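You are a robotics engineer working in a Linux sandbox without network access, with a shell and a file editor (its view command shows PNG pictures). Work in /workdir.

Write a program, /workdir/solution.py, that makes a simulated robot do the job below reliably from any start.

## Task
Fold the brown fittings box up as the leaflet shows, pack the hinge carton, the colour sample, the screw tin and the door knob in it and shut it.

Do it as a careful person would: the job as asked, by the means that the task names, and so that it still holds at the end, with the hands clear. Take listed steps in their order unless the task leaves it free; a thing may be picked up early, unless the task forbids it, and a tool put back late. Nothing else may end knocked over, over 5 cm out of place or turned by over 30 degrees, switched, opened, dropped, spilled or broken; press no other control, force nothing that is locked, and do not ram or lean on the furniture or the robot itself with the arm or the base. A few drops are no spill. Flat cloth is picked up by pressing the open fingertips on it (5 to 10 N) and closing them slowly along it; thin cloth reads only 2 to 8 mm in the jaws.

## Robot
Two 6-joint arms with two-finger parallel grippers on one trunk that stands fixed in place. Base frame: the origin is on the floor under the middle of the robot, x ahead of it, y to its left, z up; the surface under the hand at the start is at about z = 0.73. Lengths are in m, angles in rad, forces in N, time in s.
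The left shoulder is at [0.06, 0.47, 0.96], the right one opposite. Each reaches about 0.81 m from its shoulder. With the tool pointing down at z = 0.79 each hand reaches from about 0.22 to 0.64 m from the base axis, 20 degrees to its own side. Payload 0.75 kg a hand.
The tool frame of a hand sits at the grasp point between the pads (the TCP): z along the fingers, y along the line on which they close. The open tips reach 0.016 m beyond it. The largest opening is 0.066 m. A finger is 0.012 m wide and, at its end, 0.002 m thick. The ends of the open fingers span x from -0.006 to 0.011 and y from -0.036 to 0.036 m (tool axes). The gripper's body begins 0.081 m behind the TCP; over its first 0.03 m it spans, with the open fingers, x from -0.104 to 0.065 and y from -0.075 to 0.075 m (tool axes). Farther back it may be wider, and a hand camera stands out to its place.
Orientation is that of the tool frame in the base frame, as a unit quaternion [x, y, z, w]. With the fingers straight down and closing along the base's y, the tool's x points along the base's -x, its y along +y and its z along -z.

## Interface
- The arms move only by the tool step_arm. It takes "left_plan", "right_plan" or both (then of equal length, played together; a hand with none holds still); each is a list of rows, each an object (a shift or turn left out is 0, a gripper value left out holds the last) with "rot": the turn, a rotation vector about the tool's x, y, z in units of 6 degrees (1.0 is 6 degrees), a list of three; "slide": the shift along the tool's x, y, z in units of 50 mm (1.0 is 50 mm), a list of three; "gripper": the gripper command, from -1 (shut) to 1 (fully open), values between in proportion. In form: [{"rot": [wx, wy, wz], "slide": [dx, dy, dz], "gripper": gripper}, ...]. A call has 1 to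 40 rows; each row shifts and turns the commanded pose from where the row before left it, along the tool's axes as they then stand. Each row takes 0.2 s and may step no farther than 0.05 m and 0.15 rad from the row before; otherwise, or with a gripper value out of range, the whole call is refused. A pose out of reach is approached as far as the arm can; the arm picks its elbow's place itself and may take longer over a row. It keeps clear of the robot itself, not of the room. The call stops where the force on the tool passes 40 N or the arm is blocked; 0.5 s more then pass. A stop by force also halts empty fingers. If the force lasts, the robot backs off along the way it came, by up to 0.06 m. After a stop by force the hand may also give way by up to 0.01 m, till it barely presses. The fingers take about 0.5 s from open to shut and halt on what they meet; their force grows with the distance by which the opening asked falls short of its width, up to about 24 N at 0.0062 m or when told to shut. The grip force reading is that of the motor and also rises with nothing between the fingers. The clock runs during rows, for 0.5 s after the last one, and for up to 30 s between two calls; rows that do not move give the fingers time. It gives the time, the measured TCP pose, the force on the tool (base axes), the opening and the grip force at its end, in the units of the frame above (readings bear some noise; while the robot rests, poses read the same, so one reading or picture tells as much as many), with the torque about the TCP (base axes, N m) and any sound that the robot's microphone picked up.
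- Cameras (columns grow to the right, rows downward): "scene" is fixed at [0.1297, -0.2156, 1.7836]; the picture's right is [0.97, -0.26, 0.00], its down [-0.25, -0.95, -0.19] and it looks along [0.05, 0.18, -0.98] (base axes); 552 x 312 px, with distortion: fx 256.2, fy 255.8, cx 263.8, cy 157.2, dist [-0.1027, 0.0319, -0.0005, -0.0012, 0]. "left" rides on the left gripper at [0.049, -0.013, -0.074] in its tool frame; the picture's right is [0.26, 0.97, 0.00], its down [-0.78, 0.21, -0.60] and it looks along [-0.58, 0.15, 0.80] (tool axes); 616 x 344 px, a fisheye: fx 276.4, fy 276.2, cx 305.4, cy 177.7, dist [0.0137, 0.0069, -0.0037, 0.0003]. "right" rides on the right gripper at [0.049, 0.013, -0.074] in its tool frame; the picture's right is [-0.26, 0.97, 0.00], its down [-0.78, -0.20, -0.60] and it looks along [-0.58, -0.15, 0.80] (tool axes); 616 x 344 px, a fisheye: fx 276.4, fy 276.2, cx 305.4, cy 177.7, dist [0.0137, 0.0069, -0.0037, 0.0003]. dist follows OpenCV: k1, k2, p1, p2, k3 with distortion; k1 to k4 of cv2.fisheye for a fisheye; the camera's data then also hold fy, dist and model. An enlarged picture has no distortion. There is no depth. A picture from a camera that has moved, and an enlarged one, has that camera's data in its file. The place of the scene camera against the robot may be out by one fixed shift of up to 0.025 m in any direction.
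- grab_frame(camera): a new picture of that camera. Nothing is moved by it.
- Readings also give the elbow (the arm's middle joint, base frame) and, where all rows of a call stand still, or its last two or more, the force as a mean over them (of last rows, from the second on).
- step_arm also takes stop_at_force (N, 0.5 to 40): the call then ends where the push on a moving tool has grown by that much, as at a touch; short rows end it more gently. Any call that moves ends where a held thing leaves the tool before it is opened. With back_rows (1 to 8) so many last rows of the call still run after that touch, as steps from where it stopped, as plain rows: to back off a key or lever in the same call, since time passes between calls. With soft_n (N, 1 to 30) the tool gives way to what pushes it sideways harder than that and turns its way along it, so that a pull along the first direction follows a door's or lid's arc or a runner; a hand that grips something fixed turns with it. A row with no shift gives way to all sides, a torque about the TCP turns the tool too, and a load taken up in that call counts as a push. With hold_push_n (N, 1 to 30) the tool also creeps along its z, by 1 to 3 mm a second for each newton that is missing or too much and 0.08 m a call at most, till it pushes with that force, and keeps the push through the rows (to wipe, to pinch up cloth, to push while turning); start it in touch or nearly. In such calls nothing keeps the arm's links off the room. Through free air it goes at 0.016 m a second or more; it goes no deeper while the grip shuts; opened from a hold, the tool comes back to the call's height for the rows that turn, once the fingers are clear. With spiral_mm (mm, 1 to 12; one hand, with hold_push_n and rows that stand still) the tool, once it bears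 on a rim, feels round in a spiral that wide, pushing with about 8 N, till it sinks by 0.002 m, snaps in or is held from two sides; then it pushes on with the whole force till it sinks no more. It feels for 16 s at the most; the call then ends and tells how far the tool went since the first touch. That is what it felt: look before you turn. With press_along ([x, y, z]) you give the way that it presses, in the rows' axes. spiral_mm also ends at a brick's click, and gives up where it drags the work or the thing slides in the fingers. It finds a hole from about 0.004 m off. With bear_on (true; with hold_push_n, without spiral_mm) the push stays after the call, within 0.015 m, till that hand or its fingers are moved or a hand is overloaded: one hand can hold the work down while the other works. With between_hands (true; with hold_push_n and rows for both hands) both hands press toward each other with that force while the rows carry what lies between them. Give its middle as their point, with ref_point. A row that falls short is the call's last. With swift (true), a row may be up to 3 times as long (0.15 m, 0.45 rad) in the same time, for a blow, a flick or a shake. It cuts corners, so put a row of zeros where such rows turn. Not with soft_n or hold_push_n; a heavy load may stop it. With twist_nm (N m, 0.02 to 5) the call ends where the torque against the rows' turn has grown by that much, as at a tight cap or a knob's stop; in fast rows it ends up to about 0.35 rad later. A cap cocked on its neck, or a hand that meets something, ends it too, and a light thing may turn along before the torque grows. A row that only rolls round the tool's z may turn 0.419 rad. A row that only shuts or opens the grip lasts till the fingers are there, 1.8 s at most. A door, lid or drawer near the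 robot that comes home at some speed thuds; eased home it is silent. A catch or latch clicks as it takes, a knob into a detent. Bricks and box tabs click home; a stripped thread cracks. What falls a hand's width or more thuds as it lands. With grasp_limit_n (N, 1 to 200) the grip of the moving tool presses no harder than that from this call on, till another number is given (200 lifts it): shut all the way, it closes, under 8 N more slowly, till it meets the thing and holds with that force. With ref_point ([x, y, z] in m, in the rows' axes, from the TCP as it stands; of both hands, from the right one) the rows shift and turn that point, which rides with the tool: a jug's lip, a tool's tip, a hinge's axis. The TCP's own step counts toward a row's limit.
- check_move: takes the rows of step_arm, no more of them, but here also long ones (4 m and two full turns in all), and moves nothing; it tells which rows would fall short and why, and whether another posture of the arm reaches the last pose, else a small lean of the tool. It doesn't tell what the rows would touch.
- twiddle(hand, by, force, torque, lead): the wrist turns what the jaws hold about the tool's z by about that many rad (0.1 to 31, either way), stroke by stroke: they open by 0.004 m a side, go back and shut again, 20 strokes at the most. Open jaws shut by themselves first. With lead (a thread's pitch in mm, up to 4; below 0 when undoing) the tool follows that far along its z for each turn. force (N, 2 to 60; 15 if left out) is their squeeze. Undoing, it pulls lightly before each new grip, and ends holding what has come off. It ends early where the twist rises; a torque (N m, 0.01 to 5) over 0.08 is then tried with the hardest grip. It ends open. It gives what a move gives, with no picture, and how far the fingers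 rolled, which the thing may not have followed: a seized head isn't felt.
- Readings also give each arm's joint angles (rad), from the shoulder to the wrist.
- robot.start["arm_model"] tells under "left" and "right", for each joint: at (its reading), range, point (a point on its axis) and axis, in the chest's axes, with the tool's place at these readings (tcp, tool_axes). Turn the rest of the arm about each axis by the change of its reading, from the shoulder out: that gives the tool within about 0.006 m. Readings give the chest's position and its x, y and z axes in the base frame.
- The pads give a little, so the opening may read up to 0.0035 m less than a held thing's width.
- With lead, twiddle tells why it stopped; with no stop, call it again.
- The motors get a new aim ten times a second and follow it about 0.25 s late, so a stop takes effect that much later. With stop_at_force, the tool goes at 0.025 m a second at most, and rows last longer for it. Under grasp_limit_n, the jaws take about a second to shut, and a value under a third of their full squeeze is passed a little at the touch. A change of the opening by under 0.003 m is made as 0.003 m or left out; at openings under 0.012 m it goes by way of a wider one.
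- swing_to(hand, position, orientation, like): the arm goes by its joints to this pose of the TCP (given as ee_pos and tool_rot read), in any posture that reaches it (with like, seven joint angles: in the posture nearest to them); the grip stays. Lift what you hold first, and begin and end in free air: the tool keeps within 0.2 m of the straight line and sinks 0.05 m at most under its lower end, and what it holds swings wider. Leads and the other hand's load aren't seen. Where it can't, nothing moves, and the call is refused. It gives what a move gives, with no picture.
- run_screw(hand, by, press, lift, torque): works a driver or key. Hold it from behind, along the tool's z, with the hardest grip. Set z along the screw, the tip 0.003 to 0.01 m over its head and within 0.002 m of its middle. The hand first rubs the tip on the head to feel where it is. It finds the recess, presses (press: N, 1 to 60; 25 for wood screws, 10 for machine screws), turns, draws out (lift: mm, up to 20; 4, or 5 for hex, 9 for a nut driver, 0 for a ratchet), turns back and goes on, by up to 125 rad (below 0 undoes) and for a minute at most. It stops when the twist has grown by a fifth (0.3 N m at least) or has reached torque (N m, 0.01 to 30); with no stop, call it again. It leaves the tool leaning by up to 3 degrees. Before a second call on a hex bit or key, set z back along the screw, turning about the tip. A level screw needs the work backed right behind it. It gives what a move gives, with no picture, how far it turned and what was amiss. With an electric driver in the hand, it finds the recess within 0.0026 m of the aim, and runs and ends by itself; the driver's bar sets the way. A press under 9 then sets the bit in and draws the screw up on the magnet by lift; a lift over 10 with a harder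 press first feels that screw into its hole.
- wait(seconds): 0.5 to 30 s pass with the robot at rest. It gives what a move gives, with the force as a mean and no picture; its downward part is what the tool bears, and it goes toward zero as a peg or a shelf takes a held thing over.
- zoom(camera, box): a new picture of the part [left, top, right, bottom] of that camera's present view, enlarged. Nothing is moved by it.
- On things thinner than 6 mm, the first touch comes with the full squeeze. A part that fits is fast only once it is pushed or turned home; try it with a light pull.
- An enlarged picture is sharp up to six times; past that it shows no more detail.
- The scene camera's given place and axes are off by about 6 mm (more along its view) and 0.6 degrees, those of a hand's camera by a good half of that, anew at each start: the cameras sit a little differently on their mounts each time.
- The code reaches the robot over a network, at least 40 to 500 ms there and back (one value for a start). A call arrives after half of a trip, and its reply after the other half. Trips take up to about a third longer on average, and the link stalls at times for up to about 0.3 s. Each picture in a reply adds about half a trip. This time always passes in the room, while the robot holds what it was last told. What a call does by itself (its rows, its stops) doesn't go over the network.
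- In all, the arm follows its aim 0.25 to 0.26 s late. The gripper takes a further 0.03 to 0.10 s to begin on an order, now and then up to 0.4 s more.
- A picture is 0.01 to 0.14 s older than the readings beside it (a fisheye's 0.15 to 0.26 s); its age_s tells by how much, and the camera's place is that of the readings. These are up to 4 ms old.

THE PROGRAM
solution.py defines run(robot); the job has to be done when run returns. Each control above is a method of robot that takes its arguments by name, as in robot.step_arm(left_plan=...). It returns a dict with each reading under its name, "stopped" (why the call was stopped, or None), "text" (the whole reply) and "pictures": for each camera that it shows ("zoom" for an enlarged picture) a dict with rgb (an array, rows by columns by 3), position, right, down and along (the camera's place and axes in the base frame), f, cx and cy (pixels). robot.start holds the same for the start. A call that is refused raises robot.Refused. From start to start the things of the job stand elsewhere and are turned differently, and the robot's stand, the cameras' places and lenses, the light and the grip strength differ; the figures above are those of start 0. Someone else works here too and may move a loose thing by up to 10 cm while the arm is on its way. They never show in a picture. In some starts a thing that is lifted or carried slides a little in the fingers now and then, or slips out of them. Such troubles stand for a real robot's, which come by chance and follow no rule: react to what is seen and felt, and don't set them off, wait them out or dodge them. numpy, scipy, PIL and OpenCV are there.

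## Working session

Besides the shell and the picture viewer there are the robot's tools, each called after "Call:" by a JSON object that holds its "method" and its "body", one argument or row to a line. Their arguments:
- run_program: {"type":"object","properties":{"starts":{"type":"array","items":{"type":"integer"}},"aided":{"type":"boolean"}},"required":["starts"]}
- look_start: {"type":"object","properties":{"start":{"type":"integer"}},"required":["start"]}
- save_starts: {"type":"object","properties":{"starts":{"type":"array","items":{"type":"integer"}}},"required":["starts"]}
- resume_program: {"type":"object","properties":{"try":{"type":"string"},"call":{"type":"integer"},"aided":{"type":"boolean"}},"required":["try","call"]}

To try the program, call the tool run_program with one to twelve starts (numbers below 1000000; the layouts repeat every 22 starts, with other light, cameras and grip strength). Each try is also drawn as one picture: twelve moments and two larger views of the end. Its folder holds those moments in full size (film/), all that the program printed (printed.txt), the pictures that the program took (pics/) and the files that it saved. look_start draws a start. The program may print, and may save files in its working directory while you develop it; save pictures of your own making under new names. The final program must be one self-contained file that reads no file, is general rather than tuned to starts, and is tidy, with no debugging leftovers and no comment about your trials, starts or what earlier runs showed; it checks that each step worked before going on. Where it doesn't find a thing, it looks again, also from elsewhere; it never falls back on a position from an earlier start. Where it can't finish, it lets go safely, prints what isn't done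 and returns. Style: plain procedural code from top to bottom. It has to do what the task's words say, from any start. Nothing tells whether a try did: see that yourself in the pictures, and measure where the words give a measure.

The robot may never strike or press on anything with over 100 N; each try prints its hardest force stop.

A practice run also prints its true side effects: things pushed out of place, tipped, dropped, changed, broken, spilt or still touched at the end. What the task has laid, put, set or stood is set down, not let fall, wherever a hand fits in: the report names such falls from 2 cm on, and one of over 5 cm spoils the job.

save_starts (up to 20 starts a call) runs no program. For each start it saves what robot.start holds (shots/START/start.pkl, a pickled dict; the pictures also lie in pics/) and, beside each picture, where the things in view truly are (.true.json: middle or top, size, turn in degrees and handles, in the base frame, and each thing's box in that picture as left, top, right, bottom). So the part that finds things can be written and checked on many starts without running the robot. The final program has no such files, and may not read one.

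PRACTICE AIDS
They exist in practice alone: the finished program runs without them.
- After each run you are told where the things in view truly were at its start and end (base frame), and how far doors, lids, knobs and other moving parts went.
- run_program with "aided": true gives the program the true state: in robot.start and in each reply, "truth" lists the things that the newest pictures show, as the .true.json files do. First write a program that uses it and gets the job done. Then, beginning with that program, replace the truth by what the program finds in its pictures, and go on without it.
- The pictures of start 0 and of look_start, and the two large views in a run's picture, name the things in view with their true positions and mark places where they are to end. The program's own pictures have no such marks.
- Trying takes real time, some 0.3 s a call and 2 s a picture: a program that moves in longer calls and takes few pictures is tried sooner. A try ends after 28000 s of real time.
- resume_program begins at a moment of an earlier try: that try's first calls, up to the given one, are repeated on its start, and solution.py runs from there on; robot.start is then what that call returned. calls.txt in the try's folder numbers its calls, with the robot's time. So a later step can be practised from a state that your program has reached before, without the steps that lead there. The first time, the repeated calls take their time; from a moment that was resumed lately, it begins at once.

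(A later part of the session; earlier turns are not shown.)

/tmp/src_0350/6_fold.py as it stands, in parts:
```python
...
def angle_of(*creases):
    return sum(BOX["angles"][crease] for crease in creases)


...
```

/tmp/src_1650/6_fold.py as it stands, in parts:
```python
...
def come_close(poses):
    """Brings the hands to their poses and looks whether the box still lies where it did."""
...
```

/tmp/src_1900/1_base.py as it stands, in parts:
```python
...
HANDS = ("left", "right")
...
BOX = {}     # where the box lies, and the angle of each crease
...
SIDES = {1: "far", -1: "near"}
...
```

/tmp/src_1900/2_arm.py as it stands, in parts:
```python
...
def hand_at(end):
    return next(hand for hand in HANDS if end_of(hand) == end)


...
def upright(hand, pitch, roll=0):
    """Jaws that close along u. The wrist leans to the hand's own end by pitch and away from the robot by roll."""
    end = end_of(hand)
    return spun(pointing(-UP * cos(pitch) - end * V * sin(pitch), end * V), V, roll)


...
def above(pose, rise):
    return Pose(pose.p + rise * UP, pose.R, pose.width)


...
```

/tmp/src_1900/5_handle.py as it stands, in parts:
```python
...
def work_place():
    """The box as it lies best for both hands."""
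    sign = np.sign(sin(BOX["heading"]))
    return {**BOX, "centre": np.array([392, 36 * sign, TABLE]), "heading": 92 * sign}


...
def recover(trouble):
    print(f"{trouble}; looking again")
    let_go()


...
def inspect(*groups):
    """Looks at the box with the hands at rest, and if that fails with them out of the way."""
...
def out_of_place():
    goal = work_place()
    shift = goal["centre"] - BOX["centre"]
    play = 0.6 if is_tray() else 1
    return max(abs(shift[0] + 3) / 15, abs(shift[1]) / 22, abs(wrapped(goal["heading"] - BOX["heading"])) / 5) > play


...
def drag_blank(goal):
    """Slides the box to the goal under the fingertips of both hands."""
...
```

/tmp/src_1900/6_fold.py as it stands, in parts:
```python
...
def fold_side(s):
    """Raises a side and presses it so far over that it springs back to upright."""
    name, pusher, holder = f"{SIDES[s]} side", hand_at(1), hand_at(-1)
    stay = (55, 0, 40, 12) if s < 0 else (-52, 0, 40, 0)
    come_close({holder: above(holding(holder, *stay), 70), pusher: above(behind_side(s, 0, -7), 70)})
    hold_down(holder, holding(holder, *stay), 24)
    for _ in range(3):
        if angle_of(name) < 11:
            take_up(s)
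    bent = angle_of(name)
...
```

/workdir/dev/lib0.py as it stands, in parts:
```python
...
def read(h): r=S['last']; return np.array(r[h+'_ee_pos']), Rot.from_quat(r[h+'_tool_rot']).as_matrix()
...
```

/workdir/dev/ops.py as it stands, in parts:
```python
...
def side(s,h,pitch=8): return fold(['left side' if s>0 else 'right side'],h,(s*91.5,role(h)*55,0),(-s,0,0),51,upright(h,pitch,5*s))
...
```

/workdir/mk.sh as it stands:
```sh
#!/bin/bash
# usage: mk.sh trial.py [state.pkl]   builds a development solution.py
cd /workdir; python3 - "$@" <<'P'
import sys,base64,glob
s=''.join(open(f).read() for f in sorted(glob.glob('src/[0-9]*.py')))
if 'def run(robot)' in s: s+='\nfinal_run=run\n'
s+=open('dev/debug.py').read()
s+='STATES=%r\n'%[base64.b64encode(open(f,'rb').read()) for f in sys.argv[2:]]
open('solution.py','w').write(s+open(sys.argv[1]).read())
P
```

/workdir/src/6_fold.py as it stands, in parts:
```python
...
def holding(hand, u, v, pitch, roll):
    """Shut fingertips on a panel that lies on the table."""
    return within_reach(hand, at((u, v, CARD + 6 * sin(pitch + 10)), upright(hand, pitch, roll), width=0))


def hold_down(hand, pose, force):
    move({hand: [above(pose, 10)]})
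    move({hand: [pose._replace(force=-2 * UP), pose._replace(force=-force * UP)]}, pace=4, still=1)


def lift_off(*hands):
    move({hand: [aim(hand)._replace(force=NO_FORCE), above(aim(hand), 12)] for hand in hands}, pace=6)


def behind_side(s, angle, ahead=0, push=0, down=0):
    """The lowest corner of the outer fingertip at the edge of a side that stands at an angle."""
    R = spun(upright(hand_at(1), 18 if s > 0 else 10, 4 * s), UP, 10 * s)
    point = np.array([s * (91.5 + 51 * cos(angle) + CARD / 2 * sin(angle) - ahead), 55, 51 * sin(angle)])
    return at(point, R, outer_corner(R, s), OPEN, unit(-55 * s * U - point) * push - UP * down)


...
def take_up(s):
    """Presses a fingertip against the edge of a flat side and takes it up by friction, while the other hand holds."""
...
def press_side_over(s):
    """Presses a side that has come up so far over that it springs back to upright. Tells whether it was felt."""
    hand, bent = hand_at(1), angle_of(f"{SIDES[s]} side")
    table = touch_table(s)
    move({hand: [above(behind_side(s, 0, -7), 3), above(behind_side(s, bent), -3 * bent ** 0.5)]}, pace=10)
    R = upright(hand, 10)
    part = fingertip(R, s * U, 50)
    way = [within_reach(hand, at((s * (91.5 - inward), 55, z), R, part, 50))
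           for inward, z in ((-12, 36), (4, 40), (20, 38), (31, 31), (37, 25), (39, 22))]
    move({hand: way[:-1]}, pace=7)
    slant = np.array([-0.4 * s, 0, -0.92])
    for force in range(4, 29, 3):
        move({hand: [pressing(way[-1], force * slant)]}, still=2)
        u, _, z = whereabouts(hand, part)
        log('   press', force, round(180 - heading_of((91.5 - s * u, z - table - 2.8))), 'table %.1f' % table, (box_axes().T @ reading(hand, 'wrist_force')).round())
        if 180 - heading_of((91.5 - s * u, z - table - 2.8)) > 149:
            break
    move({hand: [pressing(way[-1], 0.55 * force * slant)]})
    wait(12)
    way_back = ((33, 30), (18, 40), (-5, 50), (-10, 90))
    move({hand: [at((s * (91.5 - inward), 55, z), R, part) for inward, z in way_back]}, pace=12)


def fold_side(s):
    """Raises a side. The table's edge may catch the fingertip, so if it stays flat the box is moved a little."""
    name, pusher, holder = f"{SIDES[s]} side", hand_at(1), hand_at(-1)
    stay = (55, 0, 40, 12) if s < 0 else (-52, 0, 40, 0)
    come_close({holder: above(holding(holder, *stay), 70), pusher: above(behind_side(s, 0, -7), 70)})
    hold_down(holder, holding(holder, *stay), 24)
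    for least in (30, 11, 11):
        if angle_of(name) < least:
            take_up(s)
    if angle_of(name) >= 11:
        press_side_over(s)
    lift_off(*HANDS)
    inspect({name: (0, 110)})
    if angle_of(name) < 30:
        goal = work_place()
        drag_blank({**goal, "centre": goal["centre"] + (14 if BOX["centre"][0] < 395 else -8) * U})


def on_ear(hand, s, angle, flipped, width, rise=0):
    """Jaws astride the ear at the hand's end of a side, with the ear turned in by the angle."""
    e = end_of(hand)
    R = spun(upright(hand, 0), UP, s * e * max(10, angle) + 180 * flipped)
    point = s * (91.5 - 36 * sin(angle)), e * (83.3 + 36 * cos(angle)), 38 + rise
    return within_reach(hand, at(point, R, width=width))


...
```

Call:
{"method": "run_program", "body": {
  "starts": [148,38,60,29,30,32,34,41],
  "aided": true
}}

```text
start 148: the program ran to its end; ended at 241 s after 152 calls; force stops 0; side effects: none; picture: runs/089_start148/film.png
truly, at the start (base frame, m): brown fittings box middle [0.444, 0.048, 0.731], turned 179.0 degrees; hinge carton middle [0.316, -0.281, 0.741], turned -166.0 degrees; colour sample middle [0.359, -0.386, 0.739], turned 152.0 degrees; screw tin middle [0.326, 0.383, 0.74], turned -176.0 degrees; door knob middle [0.423, 0.372, 0.741], turned -70.0 degrees; brown fittings box right front ear middle [0.328, 0.161, 0.731], turned to -0.0 degrees (shut 90.0, open 0.0); brown fittings box right side middle [0.327, 0.049, 0.731], turned to 0.0 degrees (shut 90.0, open 0.0); brown fittings box front wall middle [0.445, 0.16, 0.731], turned to -0.0 degrees (shut 90.0, open 0.0); brown fittings box wall top middle [0.445, 0.189, 0.731], turned to -0.0 degrees (shut 90.0, open 0.0); brown fittings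 box inner wall middle [0.445, 0.217, 0.731], turned to -0.0 degrees (shut 90.0, open 0.0); brown fittings box right back ear middle [0.326, -0.063, 0.731], turned to 0.0 degrees (shut 90.0, open 0.0); brown fittings box right lid wing middle [0.335, -0.174, 0.731], turned to 0.0 degrees (shut 90.0, open 0.0); brown fittings box back wall middle [0.443, -0.065, 0.731], turned to -0.0 degrees (shut 90.0, open 0.0); brown fittings box left front ear middle [0.562, 0.159, 0.731], turned to -0.0 degrees (shut 90.0, open 0.0); brown fittings box lid middle [0.442, -0.172, 0.731], turned to 0.0 degrees (shut 90.0, open 0.0); brown fittings box left side middle [0.561, 0.047, 0.731], turned to 0.0 degrees (shut 90.0, open 0.0)
truly, at the end (base frame, m): brown fittings box middle [0.393, 0.039, 0.732], turned -180.0 degrees; hinge carton middle [0.468, -0.379, 0.741], turned 180.0 degrees; brown fittings box inside top [0.393, 0.037, 0.733], turned -180.0 degrees; colour sample middle [0.359, -0.386, 0.739], turned 152.0 degrees; screw tin middle [0.541, 0.382, 0.74], turned 144.0 degrees; door knob middle [0.55, 0.301, 0.741], turned -110.0 degrees; brown fittings box lid middle [0.394, -0.18, 0.731], turned to -0.0 degrees (shut 90.0, open 0.0); brown fittings box inner wall middle [0.392, 0.209, 0.732], turned to -0.0 degrees (shut 90.0, open 0.0); brown fittings box lid flap middle [0.395, -0.283, 0.732], turned to 0.0 degrees (shut 90.0, open 0.0); brown fittings box right lid wing middle [0.287, -0.184, 0.732], turned to 0.1 degrees (shut 90.0, open 0.0); brown fittings box wall top middle [0.392, 0.18, 0.732], turned to -0.0 degrees (shut 90.0, open 0.0); brown fittings box right front ear middle [0.287, 0.147, 0.757], turned to -28.4 degrees (shut 90.0, open 0.0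); brown fittings box front wall middle [0.392, 0.151, 0.732], turned to 0.0 degrees (shut 90.0, open 0.0); brown fittings box left lid wing middle [0.501, -0.183, 0.732], turned to 0.0 degrees (shut 90.0, open 0.0); brown fittings box back wall middle [0.394, -0.073, 0.731], turned to -0.0 degrees (shut 90.0, open 0.0); brown fittings box right back ear middle [0.289, -0.07, 0.757], turned to -28.3 degrees (shut 90.0, open 0.0)
truly, parts that move: brown fittings box right front ear turns from 90 (shut) to 0 (open) degrees: -0 at the start, -52.1 to -0 on the way, -28.4 at the end; brown fittings box right side turns from 90 (shut) to 0 (open) degrees: 0 at the start, 0 to 152.8 on the way, 90.8 at the end; brown fittings box front wall turns from 90 (shut) to 0 (open) degrees: -0 at the start, -0 to -0 on the way, 0 at the end; brown fittings box wall top turns from 90 (shut) to 0 (open) degrees: -0 at the start, -0 to -0 on the way, -0 at the end; brown fittings box inner wall turns from 90 (shut) to 0 (open) degrees: -0 at the start, -0 to -0 on the way, -0 at the end; brown fittings box right back ear turns from 90 (shut) to 0 (open) degrees: 0 at the start, -52 to 0 on the way, -28.3 at the end; brown fittings box right lid wing turns from 90 (shut) to 0 (open) degrees: 0 at the start, 0 to 0.1 on the way, 0.1 at the end; brown fittings box back wall turns from 90 (shut) to 0 (open) degrees: -0 at the start, -0 to -0 on the way, -0 at the end

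start 38: the program ran to its end; ended at 335 s after 203 calls; force stops 0; side effects: none; picture: runs/089_start38/film.png
truly, at the start (base frame, m): brown fittings box middle [0.444, 0.048, 0.731], turned 180.0 degrees; hinge carton middle [0.316, -0.281, 0.741], turned -166.0 degrees; brown fittings box inside top [0.444, 0.046, 0.733], turned 180.0 degrees; colour sample middle [0.36, -0.385, 0.739], turned 152.0 degrees; screw tin middle [0.326, 0.384, 0.74], turned -176.0 degrees; door knob middle [0.423, 0.373, 0.741], turned -70.0 degrees; brown fittings box right back ear middle [0.326, -0.063, 0.731], turned to 0.0 degrees (shut 90.0, open 0.0); brown fittings box right lid wing middle [0.335, -0.174, 0.731], turned to 0.0 degrees (shut 90.0, open 0.0); brown fittings box right front ear middle [0.328, 0.161, 0.731], turned to -0.0 degrees (shut 90.0, open 0.0); brown fittings box back wall middle [0.443, -0.065, 0.731], turned to -0.0 degrees (shut 90.0, open 0.0); brown fittings box right side middle [0.327, 0.049, 0.731], turned to 0.0 degrees (shut 90.0, open 0.0); brown fittings box lid middle [0.442, -0.172, 0.731], turned to 0.0 degrees (shut 90.0, open 0.0); brown fittings box front wall middle [0.445, 0.16, 0.731], turned to -0.0 degrees (shut 90.0, open 0.0); brown fittings box wall top middle [0.445, 0.189, 0.731], turned to -0.0 degrees (shut 90.0, open 0.0); brown fittings box inner wall middle [0.445, 0.217, 0.731], turned to -0.0 degrees (shut 90.0, open 0.0); brown fittings box lid flap middle [0.441, -0.274, 0.731], turned to 0.0 degrees (shut 90.0, open 0.0)
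truly, at the end (base frame, m): brown fittings box middle [0.384, 0.039, 0.732], turned -180.0 degrees; hinge carton middle [0.476, -0.38, 0.741], turned 178.0 degrees; brown fittings box inside top [0.384, 0.037, 0.733], turned -180.0 degrees; colour sample middle [0.36, -0.385, 0.739], turned 152.0 degrees; screw tin middle [0.543, 0.381, 0.74], turned 144.0 degrees; door knob middle [0.551, 0.294, 0.741], turned -110.0 degrees; brown fittings box lid middle [0.385, -0.181, 0.731], turned to -0.0 degrees (shut 90.0, open 0.0); brown fittings box inner wall middle [0.383, 0.208, 0.732], turned to -0.0 degrees (shut 90.0, open 0.0); brown fittings box lid flap middle [0.386, -0.283, 0.732], turned to 0.0 degrees (shut 90.0, open 0.0); brown fittings box right lid wing middle [0.278, -0.185, 0.732], turned to 0.0 degrees (shut 90.0, open 0.0); brown fittings box wall top middle [0.383, 0.18, 0.732], turned to -0.0 degrees (shut 90.0, open 0.0); brown fittings box right front ear middle [0.28, 0.148, 0.757], turned to -21.9 degrees (shut 90.0, open 0.0); brown fittings box right back ear middle [0.282, -0.072, 0.757], turned to -21.9 degrees (shut 90.0, open 0.0); brown fittings box front wall middle [0.383, 0.151, 0.732], turned to 0.0 degrees (shut 90.0, open 0.0); brown fittings box left lid wing middle [0.492, -0.183, 0.732], turned to 0.1 degrees (shut 90.0, open 0.0); brown fittings box back wall middle [0.384, -0.074, 0.731], turned to -0.0 degrees (shut 90.0, open 0.0)
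truly, parts that move: brown fittings box right back ear turns from 90 (shut) to 0 (open) degrees: 0 at the start, -42.5 to 0 on the way, -21.9 at the end; brown fittings box right lid wing turns from 90 (shut) to 0 (open) degrees: 0 at the start, 0 to 0 on the way, 0 at the end; brown fittings box right front ear turns from 90 (shut) to 0 (open) degrees: -0 at the start, -42.6 to -0 on the way, -21.9 at the end; brown fittings box back wall turns from 90 (shut) to 0 (open) degrees: -0 at the start, -0 to 0.1 on the way, -0 at the end; brown fittings box right side turns from 90 (shut) to 0 (open) degrees: 0 at the start, 0 to 150.4 on the way, 89.3 at the end; brown fittings box lid turns from 90 (shut) to 0 (open) degrees: 0 at the start, 0 to 0 on the way, -0 at the end; brown fittings box front wall turns from 90 (shut) to 0 (open) degrees: -0 at the start, -0 to 0.1 on the way, 0 at the end; brown fittings box wall top turns from 90 (shut) to 0 (open) degrees: -0 at the start, -0 to -0 on the way, -0 at the end

start 60: the program ran to its end; ended at 329 s after 202 calls; force stops 0; side effects: none; picture: runs/089_start60/film.png
truly, at the start (base frame, m): brown fittings box middle [0.444, 0.048, 0.731], turned 179.0 degrees; hinge carton middle [0.316, -0.281, 0.741], turned -166.0 degrees; brown fittings box inside top [0.444, 0.046, 0.733], turned 179.0 degrees; colour sample middle [0.359, -0.386, 0.739], turned 152.0 degrees; screw tin middle [0.326, 0.383, 0.74], turned -176.0 degrees; door knob middle [0.423, 0.372, 0.741], turned -70.0 degrees; brown fittings box inner wall middle [0.445, 0.217, 0.731], turned to -0.0 degrees (shut 90.0, open 0.0); brown fittings box wall top middle [0.445, 0.189, 0.731], turned to -0.0 degrees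 (shut 90.0, open 0.0); brown fittings box front wall middle [0.445, 0.16, 0.731], turned to -0.0 degrees (shut 90.0, open 0.0); brown fittings box right front ear middle [0.328, 0.161, 0.731], turned to -0.0 degrees (shut 90.0, open 0.0); brown fittings box right back ear middle [0.326, -0.063, 0.731], turned to 0.0 degrees (shut 90.0, open 0.0); brown fittings box right lid wing middle [0.335, -0.174, 0.731], turned to 0.0 degrees (shut 90.0, open 0.0); brown fittings box back wall middle [0.443, -0.065, 0.731], turned to -0.0 degrees (shut 90.0, open 0.0); brown fittings box left front ear middle [0.562, 0.159, 0.731], turned to -0.0 degrees (shut 90.0, open 0.0); brown fittings box right side middle [0.327, 0.049, 0.731], turned to 0.0 degrees (shut 90.0, open 0.0); brown fittings box lid middle [0.442, -0.172, 0.731], turned to 0.0 degrees (shut 90.0, open 0.0)
truly, at the end (base frame, m): brown fittings box middle [0.387, 0.037, 0.732], turned 180.0 degrees; hinge carton middle [0.473, -0.38, 0.741], turned 179.0 degrees; brown fittings box inside top [0.387, 0.035, 0.733], turned 180.0 degrees; colour sample middle [0.359, -0.386, 0.739], turned 152.0 degrees; screw tin middle [0.54, 0.382, 0.74], turned 145.0 degrees; door knob middle [0.546, 0.301, 0.741], turned -110.0 degrees; brown fittings box lid middle [0.385, -0.182, 0.731], turned to -0.0 degrees (shut 90.0, open 0.0); brown fittings box inner wall middle [0.388, 0.206, 0.732], turned to -0.0 degrees (shut 90.0, open 0.0); brown fittings box lid flap middle [0.385, -0.285, 0.732], turned to 0.0 degrees (shut 90.0, open 0.0); brown fittings box right lid wing middle [0.278, -0.185, 0.732], turned to 0.1 degrees (shut 90.0, open 0.0); brown fittings box wall top middle [0.387, 0.178, 0.732], turned to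 -0.0 degrees (shut 90.0, open 0.0); brown fittings box front wall middle [0.387, 0.149, 0.732], turned to 0.0 degrees (shut 90.0, open 0.0); brown fittings box right front ear middle [0.28, 0.144, 0.758], turned to -36.3 degrees (shut 90.0, open 0.0); brown fittings box left lid wing middle [0.492, -0.186, 0.732], turned to 0.0 degrees (shut 90.0, open 0.0); brown fittings box back wall middle [0.386, -0.075, 0.731], turned to -0.0 degrees (shut 90.0, open 0.0); brown fittings box right back ear middle [0.279, -0.069, 0.758], turned to -36.3 degrees (shut 90.0, open 0.0)
truly, parts that move: brown fittings box inner wall turns from 90 (shut) to 0 (open) degrees: -0 at the start, -0 to -0 on the way, -0 at the end; brown fittings box wall top turns from 90 (shut) to 0 (open) degrees: -0 at the start, -0 to -0 on the way, -0 at the end; brown fittings box front wall turns from 90 (shut) to 0 (open) degrees: -0 at the start, -0 to -0 on the way, 0 at the end; brown fittings box right front ear turns from 90 (shut) to 0 (open) degrees: -0 at the start, -64.8 to -0 on the way, -36.3 at the end; brown fittings box right back ear turns from 90 (shut) to 0 (open) degrees: 0 at the start, -64.7 to 0 on the way, -36.3 at the end; brown fittings box right lid wing turns from 90 (shut) to 0 (open) degrees: 0 at the start, 0 to 0.1 on the way, 0.1 at the end; brown fittings box back wall turns from 90 (shut) to 0 (open) degrees: -0 at the start, -0 to 0.1 on the way, -0 at the end; brown fittings box left front ear turns from 90 (shut) to 0 (open) degrees: -0 at the start, -0 to -0 on the way, 0 at the end

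start 29: the program ran to its end; ended at 246 s after 148 calls; force stops 0; side effects: none; picture: runs/089_start29/film.png
truly, at the start (base frame, m): brown fittings box middle [0.41, -0.046, 0.731], turned 163.0 degrees; hinge carton middle [0.6, -0.426, 0.741], turned 69.0 degrees; brown fittings box inside top [0.409, -0.047, 0.733], turned 163.0 degrees; colour sample middle [0.342, -0.493, 0.739], turned 145.0 degrees; screw tin middle [0.315, 0.197, 0.74], turned 130.0 degrees; door knob middle [0.364, 0.266, 0.741], turned 94.0 degrees; brown fittings box lid middle [0.346, -0.255, 0.731], turned to 0.0 degrees (shut 90.0, open 0.0); brown fittings box right front ear middle [0.331, 0.096, 0.731], turned to -0.0 degrees (shut 90.0, open 0.0); brown fittings box right side middle [0.298, -0.011, 0.731], turned to 0.0 degrees (shut 90.0, open 0.0); brown fittings box left lid wing middle [0.447, -0.29, 0.731], turned to 0.0 degrees (shut 90.0, open 0.0); brown fittings box lid flap middle [0.316, -0.353, 0.731], turned to 0.0 degrees (shut 90.0, open 0.0); brown fittings box front wall middle [0.443, 0.062, 0.731], turned to -0.0 degrees (shut 90.0, open 0.0); brown fittings box wall top middle [0.451, 0.089, 0.731], turned to -0.0 degrees (shut 90.0, open 0.0); brown fittings box back wall middle [0.377, -0.153, 0.731], turned to -0.0 degrees (shut 90.0, open 0.0); brown fittings box inner wall middle [0.459, 0.117, 0.731], turned to -0.0 degrees (shut 90.0, open 0.0); brown fittings box right lid wing middle [0.243, -0.227, 0.731], turned to 0.0 degrees (shut 90.0, open 0.0)
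truly, at the end (base frame, m): brown fittings box middle [0.394, 0.042, 0.732], turned 180.0 degrees; hinge carton middle [0.6, -0.426, 0.741], turned 69.0 degrees; brown fittings box inside top [0.394, 0.04, 0.733], turned 180.0 degrees; colour sample middle [0.342, -0.493, 0.739], turned 145.0 degrees; screw tin middle [0.566, 0.243, 0.74], turned 109.0 degrees; door knob middle [0.549, 0.318, 0.741], turned 75.0 degrees; brown fittings box lid middle [0.393, -0.177, 0.731], turned to -0.0 degrees (shut 90.0, open 0.0); brown fittings box inner wall middle [0.395, 0.211, 0.732], turned to -0.0 degrees (shut 90.0, open 0.0); brown fittings box lid flap middle [0.392, -0.28, 0.732], turned to 0.0 degrees (shut 90.0, open 0.0); brown fittings box right lid wing middle [0.286, -0.18, 0.732], turned to 0.1 degrees (shut 90.0, open 0.0); brown fittings box wall top middle [0.395, 0.183, 0.732], turned to -0.0 degrees (shut 90.0, open 0.0); brown fittings box front wall middle [0.395, 0.154, 0.732], turned to 0.0 degrees (shut 90.0, open 0.0); brown fittings box right front ear middle [0.288, 0.15, 0.758], turned to -35.1 degrees (shut 90.0, open 0.0); brown fittings box left lid wing middle [0.5, -0.181, 0.732], turned to 0.1 degrees (shut 90.0, open 0.0); brown fittings box back wall middle [0.394, -0.07, 0.731], turned to -0.0 degrees (shut 90.0, open 0.0); brown fittings box right back ear middle [0.287, -0.064, 0.758], turned to -35.0 degrees (shut 90.0, open 0.0)
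truly, parts that move: brown fittings box lid turns from 90 (shut) to 0 (open) degrees: 0 at the start, 0 to 0 on the way, -0 at the end; brown fittings box right front ear turns from 90 (shut) to 0 (open) degrees: -0 at the start, -63.6 to -0 on the way, -35.1 at the end; brown fittings box right side turns from 90 (shut) to 0 (open) degrees: 0 at the start, 0 to 156.3 on the way, 92.7 at the end; brown fittings box left lid wing turns from 90 (shut) to 0 (open) degrees: 0 at the start, 0 to 0.1 on the way, 0.1 at the end; brown fittings box lid flap turns from 90 (shut) to 0 (open) degrees: 0 at the start, 0 to 0 on the way, 0 at the end; brown fittings box front wall turns from 90 (shut) to 0 (open) degrees: -0 at the start, -0 to 0.1 on the way, 0 at the end; brown fittings box wall top turns from 90 (shut) to 0 (open) degrees: -0 at the start, -0 to -0 on the way, -0 at the end; brown fittings box back wall turns from 90 (shut) to 0 (open) degrees: -0 at the start, -0 to -0 on the way, -0 at the end

start 30: the program ran to its end; ended at 269 s after 140 calls; force stops 0; side effects: none; picture: runs/089_start30/film.png
truly, at the start (base frame, m): brown fittings box middle [0.505, 0.004, 0.731], turned -177.0 degrees; hinge carton middle [0.43, -0.497, 0.741], turned 8.0 degrees; brown fittings box inside top [0.505, 0.003, 0.733], turned -177.0 degrees; colour sample middle [0.528, -0.404, 0.739], turned 163.0 degrees; screw tin middle [0.381, 0.349, 0.74], turned -87.0 degrees; door knob middle [0.278, 0.182, 0.741], turned -82.0 degrees; brown fittings box right lid wing middle [0.408, -0.223, 0.731], turned to 0.0 degrees (shut 90.0, open 0.0); brown fittings box right front ear middle [0.383, 0.111, 0.731], turned to -0.0 degrees (shut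 90.0, open 0.0); brown fittings box right back ear middle [0.393, -0.113, 0.731], turned to 0.0 degrees (shut 90.0, open 0.0); brown fittings box right side middle [0.388, -0.001, 0.731], turned to 0.0 degrees (shut 90.0, open 0.0); brown fittings box lid middle [0.515, -0.215, 0.731], turned to 0.0 degrees (shut 90.0, open 0.0); brown fittings box lid flap middle [0.52, -0.317, 0.731], turned to 0.0 degrees (shut 90.0, open 0.0); brown fittings box back wall middle [0.51, -0.108, 0.731], turned to -0.0 degrees (shut 90.0, open 0.0); brown fittings box front wall middle [0.5, 0.117, 0.731], turned to -0.0 degrees (shut 90.0, open 0.0); brown fittings box wall top middle [0.499, 0.145, 0.731], turned to -0.0 degrees (shut 90.0, open 0.0); brown fittings box inner wall middle [0.497, 0.174, 0.731], turned to -0.0 degrees (shut 90.0, open 0.0)
truly, at the end (base frame, m): brown fittings box middle [0.401, 0.036, 0.731], turned -179.0 degrees; hinge carton middle [0.43, -0.497, 0.741], turned 8.0 degrees; brown fittings box inside top [0.401, 0.035, 0.733], turned -179.0 degrees; colour sample middle [0.528, -0.404, 0.739], turned 163.0 degrees; screw tin middle [0.551, 0.343, 0.74], turned -127.0 degrees; door knob middle [0.562, 0.254, 0.741], turned -81.0 degrees; brown fittings box lid middle [0.404, -0.183, 0.731], turned to -0.0 degrees (shut 90.0, open 0.0); brown fittings box inner wall middle [0.399, 0.206, 0.732], turned to -0.0 degrees (shut 90.0, open 0.0); brown fittings box lid flap middle [0.406, -0.285, 0.732], turned to 0.0 degrees (shut 90.0, open 0.0); brown fittings box right lid wing middle [0.297, -0.188, 0.732], turned to 0.1 degrees (shut 90.0, open 0.0); brown fittings box wall top middle [0.399, 0.177, 0.732], turned to -0.0 degrees (shut 90.0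, open 0.0); brown fittings box left lid wing middle [0.511, -0.185, 0.732], turned to 0.0 degrees (shut 90.0, open 0.0); brown fittings box right front ear middle [0.295, 0.144, 0.757], turned to -27.2 degrees (shut 90.0, open 0.0); brown fittings box back wall middle [0.403, -0.076, 0.731], turned to -0.0 degrees (shut 90.0, open 0.0); brown fittings box front wall middle [0.399, 0.148, 0.732], turned to 0.0 degrees (shut 90.0, open 0.0); brown fittings box right back ear middle [0.298, -0.074, 0.757], turned to -27.2 degrees (shut 90.0, open 0.0)
truly, parts that move: brown fittings box right lid wing turns from 90 (shut) to 0 (open) degrees: 0 at the start, 0 to 0.1 on the way, 0.1 at the end; brown fittings box right front ear turns from 90 (shut) to 0 (open) degrees: -0 at the start, -51.6 to -0 on the way, -27.2 at the end; brown fittings box right back ear turns from 90 (shut) to 0 (open) degrees: 0 at the start, -51.5 to 0 on the way, -27.2 at the end; brown fittings box right side turns from 90 (shut) to 0 (open) degrees: 0 at the start, 0 to 152.6 on the way, 90.4 at the end; brown fittings box lid turns from 90 (shut) to 0 (open) degrees: 0 at the start, 0 to 0 on the way, -0 at the end; brown fittings box lid flap turns from 90 (shut) to 0 (open) degrees: 0 at the start, 0 to 0 on the way, 0 at the end; brown fittings box back wall turns from 90 (shut) to 0 (open) degrees: -0 at the start, -0 to -0 on the way, -0 at the end; brown fittings box front wall turns from 90 (shut) to 0 (open) degrees: -0 at the start, -0 to -0 on the way, 0 at the end

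start 32: the program ran to its end; ended at 270 s after 138 calls; force stops 0; side effects: none; picture: runs/089_start32/film.png
truly, at the start (base frame, m): brown fittings box middle [0.417, 0.033, 0.731], turned -163.0 degrees; hinge carton middle [0.687, -0.239, 0.741], turned 166.0 degrees; brown fittings box inside top [0.418, 0.032, 0.733], turned -163.0 degrees; colour sample middle [0.361, -0.436, 0.739], turned -59.0 degrees; screw tin middle [0.398, 0.269, 0.74], turned 140.0 degrees; door knob middle [0.318, 0.394, 0.741], turned 170.0 degrees; brown fittings box right front ear middle [0.272, 0.106, 0.731], turned to -0.0 degrees (shut 90.0, open 0.0); brown fittings box right back ear middle [0.339, -0.108, 0.731], turned to 0.0 degrees (shut 90.0, open 0.0); brown fittings box wall top middle [0.375, 0.168, 0.731], turned to -0.0 degrees (shut 90.0, open 0.0); brown fittings box front wall middle [0.384, 0.141, 0.731], turned to -0.0 degrees (shut 90.0, open 0.0); brown fittings box inner wall middle [0.367, 0.195, 0.731], turned to -0.0 degrees (shut 90.0, open 0.0); brown fittings box right lid wing middle [0.382, -0.211, 0.731], turned to 0.0 degrees (shut 90.0, open 0.0); brown fittings box right side middle [0.306, -0.002, 0.731], turned to 0.0 degrees (shut 90.0, open 0.0); brown fittings box back wall middle [0.451, -0.074, 0.731], turned to -0.0 degrees (shut 90.0, open 0.0); brown fittings box lid middle [0.483, -0.176, 0.731], turned to 0.0 degrees (shut 90.0, open 0.0); brown fittings box left front ear middle [0.496, 0.176, 0.731], turned to -0.0 degrees (shut 90.0, open 0.0)
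truly, at the end (base frame, m): brown fittings box middle [0.391, 0.039, 0.732], turned -176.0 degrees; hinge carton middle [0.687, -0.239, 0.741], turned 166.0 degrees; brown fittings box inside top [0.391, 0.037, 0.733], turned -176.0 degrees; colour sample middle [0.361, -0.436, 0.739], turned -59.0 degrees; screw tin middle [0.557, 0.296, 0.74], turned 119.0 degrees; door knob middle [0.529, 0.389, 0.741], turned 132.0 degrees; brown fittings box lid middle [0.406, -0.18, 0.731], turned to 0.0 degrees (shut 90.0, open 0.0); brown fittings box inner wall middle [0.38, 0.208, 0.732], turned to -0.0 degrees (shut 90.0, open 0.0); brown fittings box lid flap middle [0.413, -0.282, 0.732], turned to 0.0 degrees (shut 90.0, open 0.0); brown fittings box right lid wing middle [0.3, -0.19, 0.732], turned to 0.1 degrees (shut 90.0, open 0.0); brown fittings box wall top middle [0.382, 0.18, 0.732], turned to -0.0 degrees (shut 90.0, open 0.0); brown fittings box right front ear middle [0.281, 0.142, 0.757], turned to -22.5 degrees (shut 90.0, open 0.0); brown fittings box front wall middle [0.384, 0.151, 0.732], turned to 0.0 degrees (shut 90.0, open 0.0); brown fittings box right back ear middle [0.296, -0.077, 0.757], turned to -22.5 degrees (shut 90.0, open 0.0); brown fittings box left lid wing middle [0.513, -0.176, 0.732], turned to 0.1 degrees (shut 90.0, open 0.0); brown fittings box back wall middle [0.399, -0.073, 0.731], turned to -0.0 degrees (shut 90.0, open 0.0)
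truly, parts that move: brown fittings box right front ear turns from 90 (shut) to 0 (open) degrees: -0 at the start, -43 to -0 on the way, -22.5 at the end; brown fittings box right back ear turns from 90 (shut) to 0 (open) degrees: 0 at the start, -43 to 0 on the way, -22.5 at the end; brown fittings box wall top turns from 90 (shut) to 0 (open) degrees: -0 at the start, -0 to -0 on the way, -0 at the end; brown fittings box front wall turns from 90 (shut) to 0 (open) degrees: -0 at the start, -0 to 0.1 on the way, 0 at the end; brown fittings box inner wall turns from 90 (shut) to 0 (open) degrees: -0 at the start, -0 to -0 on the way, -0 at the end; brown fittings box right lid wing turns from 90 (shut) to 0 (open) degrees: 0 at the start, 0 to 0.1 on the way, 0.1 at the end; brown fittings box right side turns from 90 (shut) to 0 (open) degrees: 0 at the start, 0 to 150.4 on the way, 89.2 at the end; brown fittings box back wall turns from 90 (shut) to 0 (open) degrees: -0 at the start, -0 to -0 on the way, -0 at the end

start 34: the program ran to its end; ended at 273 s after 178 calls; force stops 0; side effects: none; picture: runs/089_start34/film.png
truly, at the start (base frame, m): brown fittings box middle [0.429, -0.101, 0.731], turned 149.0 degrees; hinge carton middle [0.587, -0.526, 0.741], turned -83.0 degrees; brown fittings box inside top [0.428, -0.102, 0.733], turned 149.0 degrees; colour sample middle [0.411, -0.476, 0.739], turned -148.0 degrees; screw tin middle [0.41, 0.239, 0.74], turned -109.0 degrees; door knob middle [0.564, 0.251, 0.741], turned 51.0 degrees; brown fittings box left back ear middle [0.47, -0.257, 0.731], turned to 0.0 degrees (shut 90.0, open 0.0); brown fittings box left lid wing middle [0.404, -0.346, 0.731], turned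 to 0.0 degrees (shut 90.0, open 0.0); brown fittings box back wall middle [0.37, -0.196, 0.731], turned to -0.0 degrees (shut 90.0, open 0.0); brown fittings box lid middle [0.314, -0.288, 0.731], turned to 0.0 degrees (shut 90.0, open 0.0); brown fittings box left side middle [0.529, -0.162, 0.731], turned to 0.0 degrees (shut 90.0, open 0.0); brown fittings box right side middle [0.329, -0.039, 0.731], turned to 0.0 degrees (shut 90.0, open 0.0); brown fittings box right front ear middle [0.388, 0.056, 0.731], turned to -0.0 degrees (shut 90.0, open 0.0); brown fittings box lid flap middle [0.261, -0.375, 0.731], turned to 0.0 degrees (shut 90.0, open 0.0); brown fittings box right lid wing middle [0.222, -0.235, 0.731], turned to 0.0 degrees (shut 90.0, open 0.0); brown fittings box right back ear middle [0.271, -0.135, 0.731], turned to 0.0 degrees (shut 90.0, open 0.0)
truly, at the end (base frame, m): brown fittings box middle [0.388, 0.038, 0.732], turned -180.0 degrees; hinge carton middle [0.587, -0.526, 0.741], turned -83.0 degrees; brown fittings box inside top [0.388, 0.036, 0.733], turned -180.0 degrees; colour sample middle [0.411, -0.476, 0.739], turned -148.0 degrees; screw tin middle [0.59, 0.324, 0.74], turned 141.0 degrees; door knob middle [0.564, 0.251, 0.741], turned 51.0 degrees; brown fittings box lid middle [0.39, -0.181, 0.731], turned to -0.0 degrees (shut 90.0, open 0.0); brown fittings box inner wall middle [0.387, 0.208, 0.732], turned to -0.0 degrees (shut 90.0, open 0.0); brown fittings box lid flap middle [0.391, -0.284, 0.732], turned to 0.0 degrees (shut 90.0, open 0.0); brown fittings box right lid wing middle [0.283, -0.185, 0.732], turned to 0.1 degrees (shut 90.0, open 0.0); brown fittings box wall top middle [0.387, 0.179, 0.732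], turned to -0.0 degrees (shut 90.0, open 0.0); brown fittings box right front ear middle [0.284, 0.148, 0.757], turned to -22.2 degrees (shut 90.0, open 0.0); brown fittings box left lid wing middle [0.497, -0.184, 0.732], turned to 0.1 degrees (shut 90.0, open 0.0); brown fittings box right back ear middle [0.286, -0.072, 0.757], turned to -22.2 degrees (shut 90.0, open 0.0); brown fittings box front wall middle [0.387, 0.15, 0.732], turned to 0.0 degrees (shut 90.0, open 0.0); brown fittings box back wall middle [0.389, -0.074, 0.731], turned to -0.0 degrees (shut 90.0, open 0.0)
truly, parts that move: brown fittings box left back ear turns from 90 (shut) to 0 (open) degrees: 0 at the start, 0 to 0.1 on the way, 0.1 at the end; brown fittings box left lid wing turns from 90 (shut) to 0 (open) degrees: 0 at the start, 0 to 0.1 on the way, 0.1 at the end; brown fittings box back wall turns from 90 (shut) to 0 (open) degrees: -0 at the start, -0 to -0 on the way, -0 at the end; brown fittings box lid turns from 90 (shut) to 0 (open) degrees: 0 at the start, 0 to 0 on the way, -0 at the end; brown fittings box left side turns from 90 (shut) to 0 (open) degrees: 0 at the start, 0 to 0 on the way, 0 at the end; brown fittings box right side turns from 90 (shut) to 0 (open) degrees: 0 at the start, 0 to 150.5 on the way, 89.1 at the end; brown fittings box right front ear turns from 90 (shut) to 0 (open) degrees: -0 at the start, -43.5 to -0 on the way, -22.2 at the end; brown fittings box lid flap turns from 90 (shut) to 0 (open) degrees: 0 at the start, 0 to 0 on the way, 0 at the end

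start 41: the program ran to its end; ended at 401 s after 198 calls; force stops 0; side effects: none; picture: runs/089_start41/film.png
truly, at the start (base frame, m): brown fittings box middle [0.435, 0.098, 0.731], turned -175.0 degrees; hinge carton middle [0.612, -0.325, 0.741], turned 136.0 degrees; brown fittings box inside top [0.436, 0.097, 0.733], turned -175.0 degrees; colour sample middle [0.377, -0.427, 0.739], turned -26.0 degrees; screw tin middle [0.292, 0.348, 0.74], turned -79.0 degrees; door knob middle [0.602, 0.325, 0.741], turned 171.0 degrees; brown fittings box right lid wing middle [0.35, -0.133, 0.731], turned to 0.0 degrees (shut 90.0, open 0.0); brown fittings box right back ear middle [0.329, -0.024, 0.731], turned to 0.0 degrees (shut 90.0, open 0.0); brown fittings box lid middle [0.456, -0.12, 0.731], turned to 0.0 degrees (shut 90.0, open 0.0); brown fittings box back wall middle [0.446, -0.014, 0.731], turned to -0.0 degrees (shut 90.0, open 0.0); brown fittings box lid flap middle [0.466, -0.222, 0.731], turned to 0.0 degrees (shut 90.0, open 0.0); brown fittings box right side middle [0.319, 0.087, 0.731], turned to 0.0 degrees (shut 90.0, open 0.0); brown fittings box right front ear middle [0.308, 0.199, 0.731], turned to -0.0 degrees (shut 90.0, open 0.0); brown fittings box wall top middle [0.422, 0.239, 0.731], turned to -0.0 degrees (shut 90.0, open 0.0); brown fittings box front wall middle [0.425, 0.21, 0.731], turned to -0.0 degrees (shut 90.0, open 0.0); brown fittings box inner wall middle [0.419, 0.267, 0.731], turned to -0.0 degrees (shut 90.0, open 0.0)
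truly, at the end (base frame, m): brown fittings box middle [0.383, 0.038, 0.732], turned -179.0 degrees; hinge carton middle [0.612, -0.325, 0.741], turned 136.0 degrees; brown fittings box inside top [0.383, 0.037, 0.733], turned -179.0 degrees; colour sample middle [0.377, -0.427, 0.739], turned -26.0 degrees; screw tin middle [0.54, 0.347, 0.74], turned -118.0 degrees; door knob middle [0.602, 0.325, 0.741], turned 171.0 degrees; brown fittings box lid middle [0.388, -0.181, 0.731], turned to -0.0 degrees (shut 90.0, open 0.0); brown fittings box inner wall middle [0.38, 0.208, 0.732], turned to -0.0 degrees (shut 90.0, open 0.0); brown fittings box lid flap middle [0.39, -0.283, 0.732], turned to 0.0 degrees (shut 90.0, open 0.0); brown fittings box wall top middle [0.38, 0.18, 0.732], turned to -0.0 degrees (shut 90.0, open 0.0); brown fittings box right lid wing middle [0.281, -0.186, 0.732], turned to 0.1 degrees (shut 90.0, open 0.0); brown fittings box right front ear middle [0.277, 0.145, 0.757], turned to -26.9 degrees (shut 90.0, open 0.0); brown fittings box front wall middle [0.381, 0.151, 0.732], turned to 0.0 degrees (shut 90.0, open 0.0); brown fittings box left lid wing middle [0.495, -0.182, 0.732], turned to 0.0 degrees (shut 90.0, open 0.0); brown fittings box right back ear middle [0.282, -0.072, 0.757], turned to -26.9 degrees (shut 90.0, open 0.0); brown fittings box back wall middle [0.386, -0.074, 0.731], turned to -0.0 degrees (shut 90.0, open 0.0)
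truly, parts that move: brown fittings box right lid wing turns from 90 (shut) to 0 (open) degrees: 0 at the start, 0 to 0.1 on the way, 0.1 at the end; brown fittings box right back ear turns from 90 (shut) to 0 (open) degrees: 0 at the start, -49.7 to 0 on the way, -26.9 at the end; brown fittings box lid turns from 90 (shut) to 0 (open) degrees: 0 at the start, 0 to 0 on the way, -0 at the end; brown fittings box back wall turns from 90 (shut) to 0 (open) degrees: -0 at the start, -0 to 0.1 on the way, -0 at the end; brown fittings box lid flap turns from 90 (shut) to 0 (open) degrees: 0 at the start, 0 to 0 on the way, 0 at the end; brown fittings box right side turns from 90 (shut) to 0 (open) degrees: 0 at the start, 0 to 152.2 on the way, 90.8 at the end; brown fittings box right front ear turns from 90 (shut) to 0 (open) degrees: -0 at the start, -49.7 to -0 on the way, -26.9 at the end; brown fittings box wall top turns from 90 (shut) to 0 (open) degrees: -0 at the start, -0 to -0 on the way, -0 at the end
an arm fell short of where it had to go; looking again
an arm fell short of where it had to go; looking again
```

```bash
cd /workdir; for d in runs/089_*; do echo "## $d"; sed -n '/>> fold_side/,$p' $d/log.txt | sed -E 's/#[0-9]+ t[0-9]+ look box ([0-9]+) [-0-9]+ [-0-9.]+ err ([-0-9.]+) [-0-9.]+ [-0-9.]+/L\1(\2)/; s/ call [0-9]+ t[0-9]+//; s/ table [-0-9.]+//; s/n[fb]e=[-0-9]+\([-0-9.]+\)//g; s/ +/ /g; s/\. / /g; s/ press /p/' | tr '\n' ';' | cut -c1-1100; echo; done
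```

```text
## runs/089_start148
>> fold_side_-1;L394(2.7) ; short 0.1 z -1.3;L395(2.7) ns=22(18.2);p4 142 [-10 6 12.];p7 144 [-6 2 13.];p10 146 [-5 1 14.];p13 147 [-4 -4 10.];p16 147 [-7 -3 11.];p19 147 [-6 -6 12.];p22 150 [-3 -8 12.];L397(4.0) ns=104(90.8) ;L396(3.4) ;END t241 calls 152 cpu 12;

## runs/089_start29
>> fold_side_-1;L396(3.5) ; short 0.0 z -2.1;L396(2.7) ns=0(3.8); short 0.0 z -1.9;L397(3.7) ns=23(22.1);p4 141 [-9 5 14.];p7 143 [-8 3 14.];p10 145 [-9 4 14.];p13 146 [-3 -5 10.];p16 146 [-5 -4 11.];p19 147 [-6 -4 14.];p22 151 [-4 -6 12.];L399(4.6) ns=98(92.7) ;L398(4.3) ;END t246 calls 148 cpu 12;

## runs/089_start30
>> fold_side_-1;L400(0.7) ; short 0.0 z -1.2;L400(0.6) ns=0(0.0); short 0.7 z 0.0;L400(-0.2) ns=22(19.2);p4 143 [-8 3 12.];p7 145 [-7 1 13.];p10 147 [-6 -0 13.];p13 147 [-4 -4 10.];p16 148 [-4 -7 10.];p19 148 [-6 -6 13.];p22 152 [-3 -9 12.];L402(0.6) ns=89(90.4);L401(-0.0) ;END t267 calls 140 cpu 11;

## runs/089_start32
>> fold_side_-1;L391(1.7) ; short 1.5 z -1.4;L393(2.7) ns=23(21.3);p4 142 [-8 5 15.];p7 145 [-8 2 13.];p10 148 [-8 2 15.];p13 149 [-8 -2 10.];L394(3.2) ns=89(89.2);L394(3.1) ;END t268 calls 138 cpu 11;

## runs/089_start34
>> fold_side_-1;L399(0.0) ; short 0.0 z -2.7;L399(-0.0) ns=0(0.0); short 0.5 z -1.2;L398(-0.5) ns=0(0.3); short 1.1 z -1.5;L399(-0.4) ns=0(0.3);L399(-1.1) ns=2(0.3);>> drag_blank;L401(0.7) ;L385(-0.7) ;L385(-0.6) ;>> fold_side_-1;L387(0.8) ns=23(0.3) ; short 0.2 z -2.7;L386(-1.9) ns=25(21.4) ;p4 141 [-7 4 12.];p7 144 [-7 3 14.];p10 146 [-6 1 13.];p13 146 [-4 -5 12.];p16 148 [-3 -7 12.];p19 148 [-3 -6 13.];p22 149 [-5 -6 14.];L386(-1.6) ns=90(89.1) ;L386(-1.5) ;END t273 calls 178 cpu 14;

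## runs/089_start38
>> fold_side_-1;L396(2.7) ; short 0.0 z -2.6;L397(2.8) ns=2(0.7); short 0.0 z -2.7;L397(2.1) ns=0(1.1); short 0.0 z -1.9;L398(2.7) ns=0(1.3);L398(3.2) ns=2(1.3);>> drag_blank;L398(3.1) ;L387(3.6) ;L386(3.4) ;>> fold_side_-1;L385(2.0) ns=17(1.3); short 1.0 z -2.1;L385(1.2) ns=26(23.3);p4 142 [-8 4 14.];p7 145 [-8 3 13.];p10 147 [-8 2 16.];p13 148 [-5 -4 10.];p16 147 [-5 -4 12.];p19 149 [-4 -7 12.];L387(3.0) ns=90(89.3);L387(3.1) ;END t334 calls 203 cpu 15;

## runs/089_start41
>> fold_side_-1;L398(2.5) ; short 0.0 z -1.4;L398(2.6) ns=0(0.2); short 0.0 z -1.5;L397(2.4) ns=0(0.4); short 0.0 z -1.2;L397(2.4) ns=0(1.2);L398(3.0) ns=3(1.2);>> drag_blank;L398(2.7) ;L384(2.9) ;L384(3.3) ;>> fold_side_-1;L383(2.3) ; !! 133 ["left hand out of reach, approached as far as the arm can: row 2 (row 2: the arm would me ['take_up:1457', 'touch_table:1449'] [-1 -1 2.] [ 7 9 24.];PRINT an arm fell short of where it had to go; looking again;L385(2.6) ns=3(1.2) ;>> fold_side_-1;L384(1.9) ; !! 150 ["left hand out of reach, approached as far as the arm can: row 2 (row 2: the arm would me ['take_up:1457', 'touch_table:1449'] [-0 2 3.] [ 2 3 28.];PRINT an arm fell short of where it had to go; looking again;L385(3.1) ns=3(1.1) ;>> fold_side_-1;L384(2.1) ; short 0.3 z -1.9;L384(2.3) ns=22(18.9);p4 142 [-9 5 15.];p7 145 [-9 5 16.];p10 147 [-7 3 17.];p13 148 [-5 -4 12.];p16 150 [-7 -2 11.];L386(3.4) ns=91(90.8) ;L386(2.5) ;END t398 calls 198 cpu 15;

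## runs/089_start60
>> fold_side_-1;L397(2.2) ; short 0.0 z -2.0;L398(2.9) ns=0(0.9); short 0.0 z -2.3;L398(2.7) ns=2(1.2); short 0.0 z -2.0;L398(2.8) ns=0(1.3);L398(3.2) ns=6(1.3);>> drag_blank;L398(2.6) ;L390(3.8) ;L390(3.7) ;>> fold_side_-1;L388(2.5) ns=8(1.3); short 0.6 z -2.7;L389(2.7) ns=25(21.4);p4 142 [-9 7 14.];p7 145 [-9 4 13.];p10 147 [-9 2 16.];p13 147 [-4 -3 12.];p16 147 [-5 -4 11.];p19 149 [-6 -4 13.];p22 153 [-5 -5 12.];L390(2.8) ns=93(93.2);L390(2.7) ;END t328 calls 202 cpu 15;
```

```bash
cd /workdir; python3 - <<'E'
import re
p='/workdir/src/6_fold.py'; s=open(p).read()
s=re.sub(r"\n +log\(.*","",s)
old=s[s.index('def fold_side(s)'):s.index('def on_ear(')]
new='''def raise_side(s):
    name, pusher, holder = f"{SIDES[s]} side", hand_at(1), hand_at(-1)
    stay = (55, 0, 40, 12) if s < 0 else (-52, 0, 40, 0)
    come_close({holder: above(holding(holder, *stay), 70), pusher: above(behind_side(s, 0, -7), 70)})
    hold_down(holder, holding(holder, *stay), 24)
    for least in (45, 11, 11):
        if angle_of(name) < least:
            take_up(s)
    if angle_of(name) >= 11:
        press_side_over(s)
    lift_off(*HANDS)


def fold_side(s):
    """Raises a side. If it stays flat the box is moved a little: the table's edge or the stand may be in the way."""
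    try:
        raise_side(s)
    except RuntimeError as trouble:
        recover(trouble)
    inspect({f"{SIDES[s]} side": (0, 110)})
    if angle_of(f"{SIDES[s]} side") < 45 and not out_of_place():
        goal = work_place()
        drag_blank({**goal, "centre": goal["centre"] + (15 if BOX["centre"][0] < 395 else -5) * U})


'''
s=s.replace(old,new).replace('''so far over that it springs back to upright. Tells whether it was felt."""''','''so far over that it springs back to upright."""''')
open(p,'w').write(s)
E
./mk.sh dev/t3.py; sed 's/^DEV\[.dry.\]=True/DEV["dry"]=True\ndef report(tag):\n    d=DEV.pop("min",{}); log("==",tag,{k:round(v) for k,v in d.items() if ("plat" in k and v<60) or ("reach" in k and v<27)})/' dev/dry.py > /tmp/dry2.py; python3 /tmp/dry2.py "[(0,-12,0,0),(0,17,0,0)]" | cut -c1-160; grep -h "out of reach" runs/089_start41/log.txt | head -1
```

```text
#### 0 -12 0 0
== fold_side(-1,) {'lplat': 17}
== fold_ear(-1, 1) {'lplat': 35}
== fold_ear(1, -1) {'rreach': 26}
== fold_ear(-1, -1) {'rplat': 42}
== fold_wing(-1,) {'rplat': 22}
#### 0 17 0 0
== fold_side(-1,) {'lplat': 41, 'rreach': 26}
== fold_ear(-1, 1) {'lplat': 55}
== fold_ear(1, -1) {'rreach': 26}
== raise_back() {'rreach': 26}
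== fold_wing(-1,) {'rplat': 36}

   !! 133 ["left hand out of reach, approached as far as the arm can: row 2 (row 2: the arm would me ['take_up:1457', 'touch_table:1449'] [-1. -1.  2.] [ 7.  9. 24.]
```

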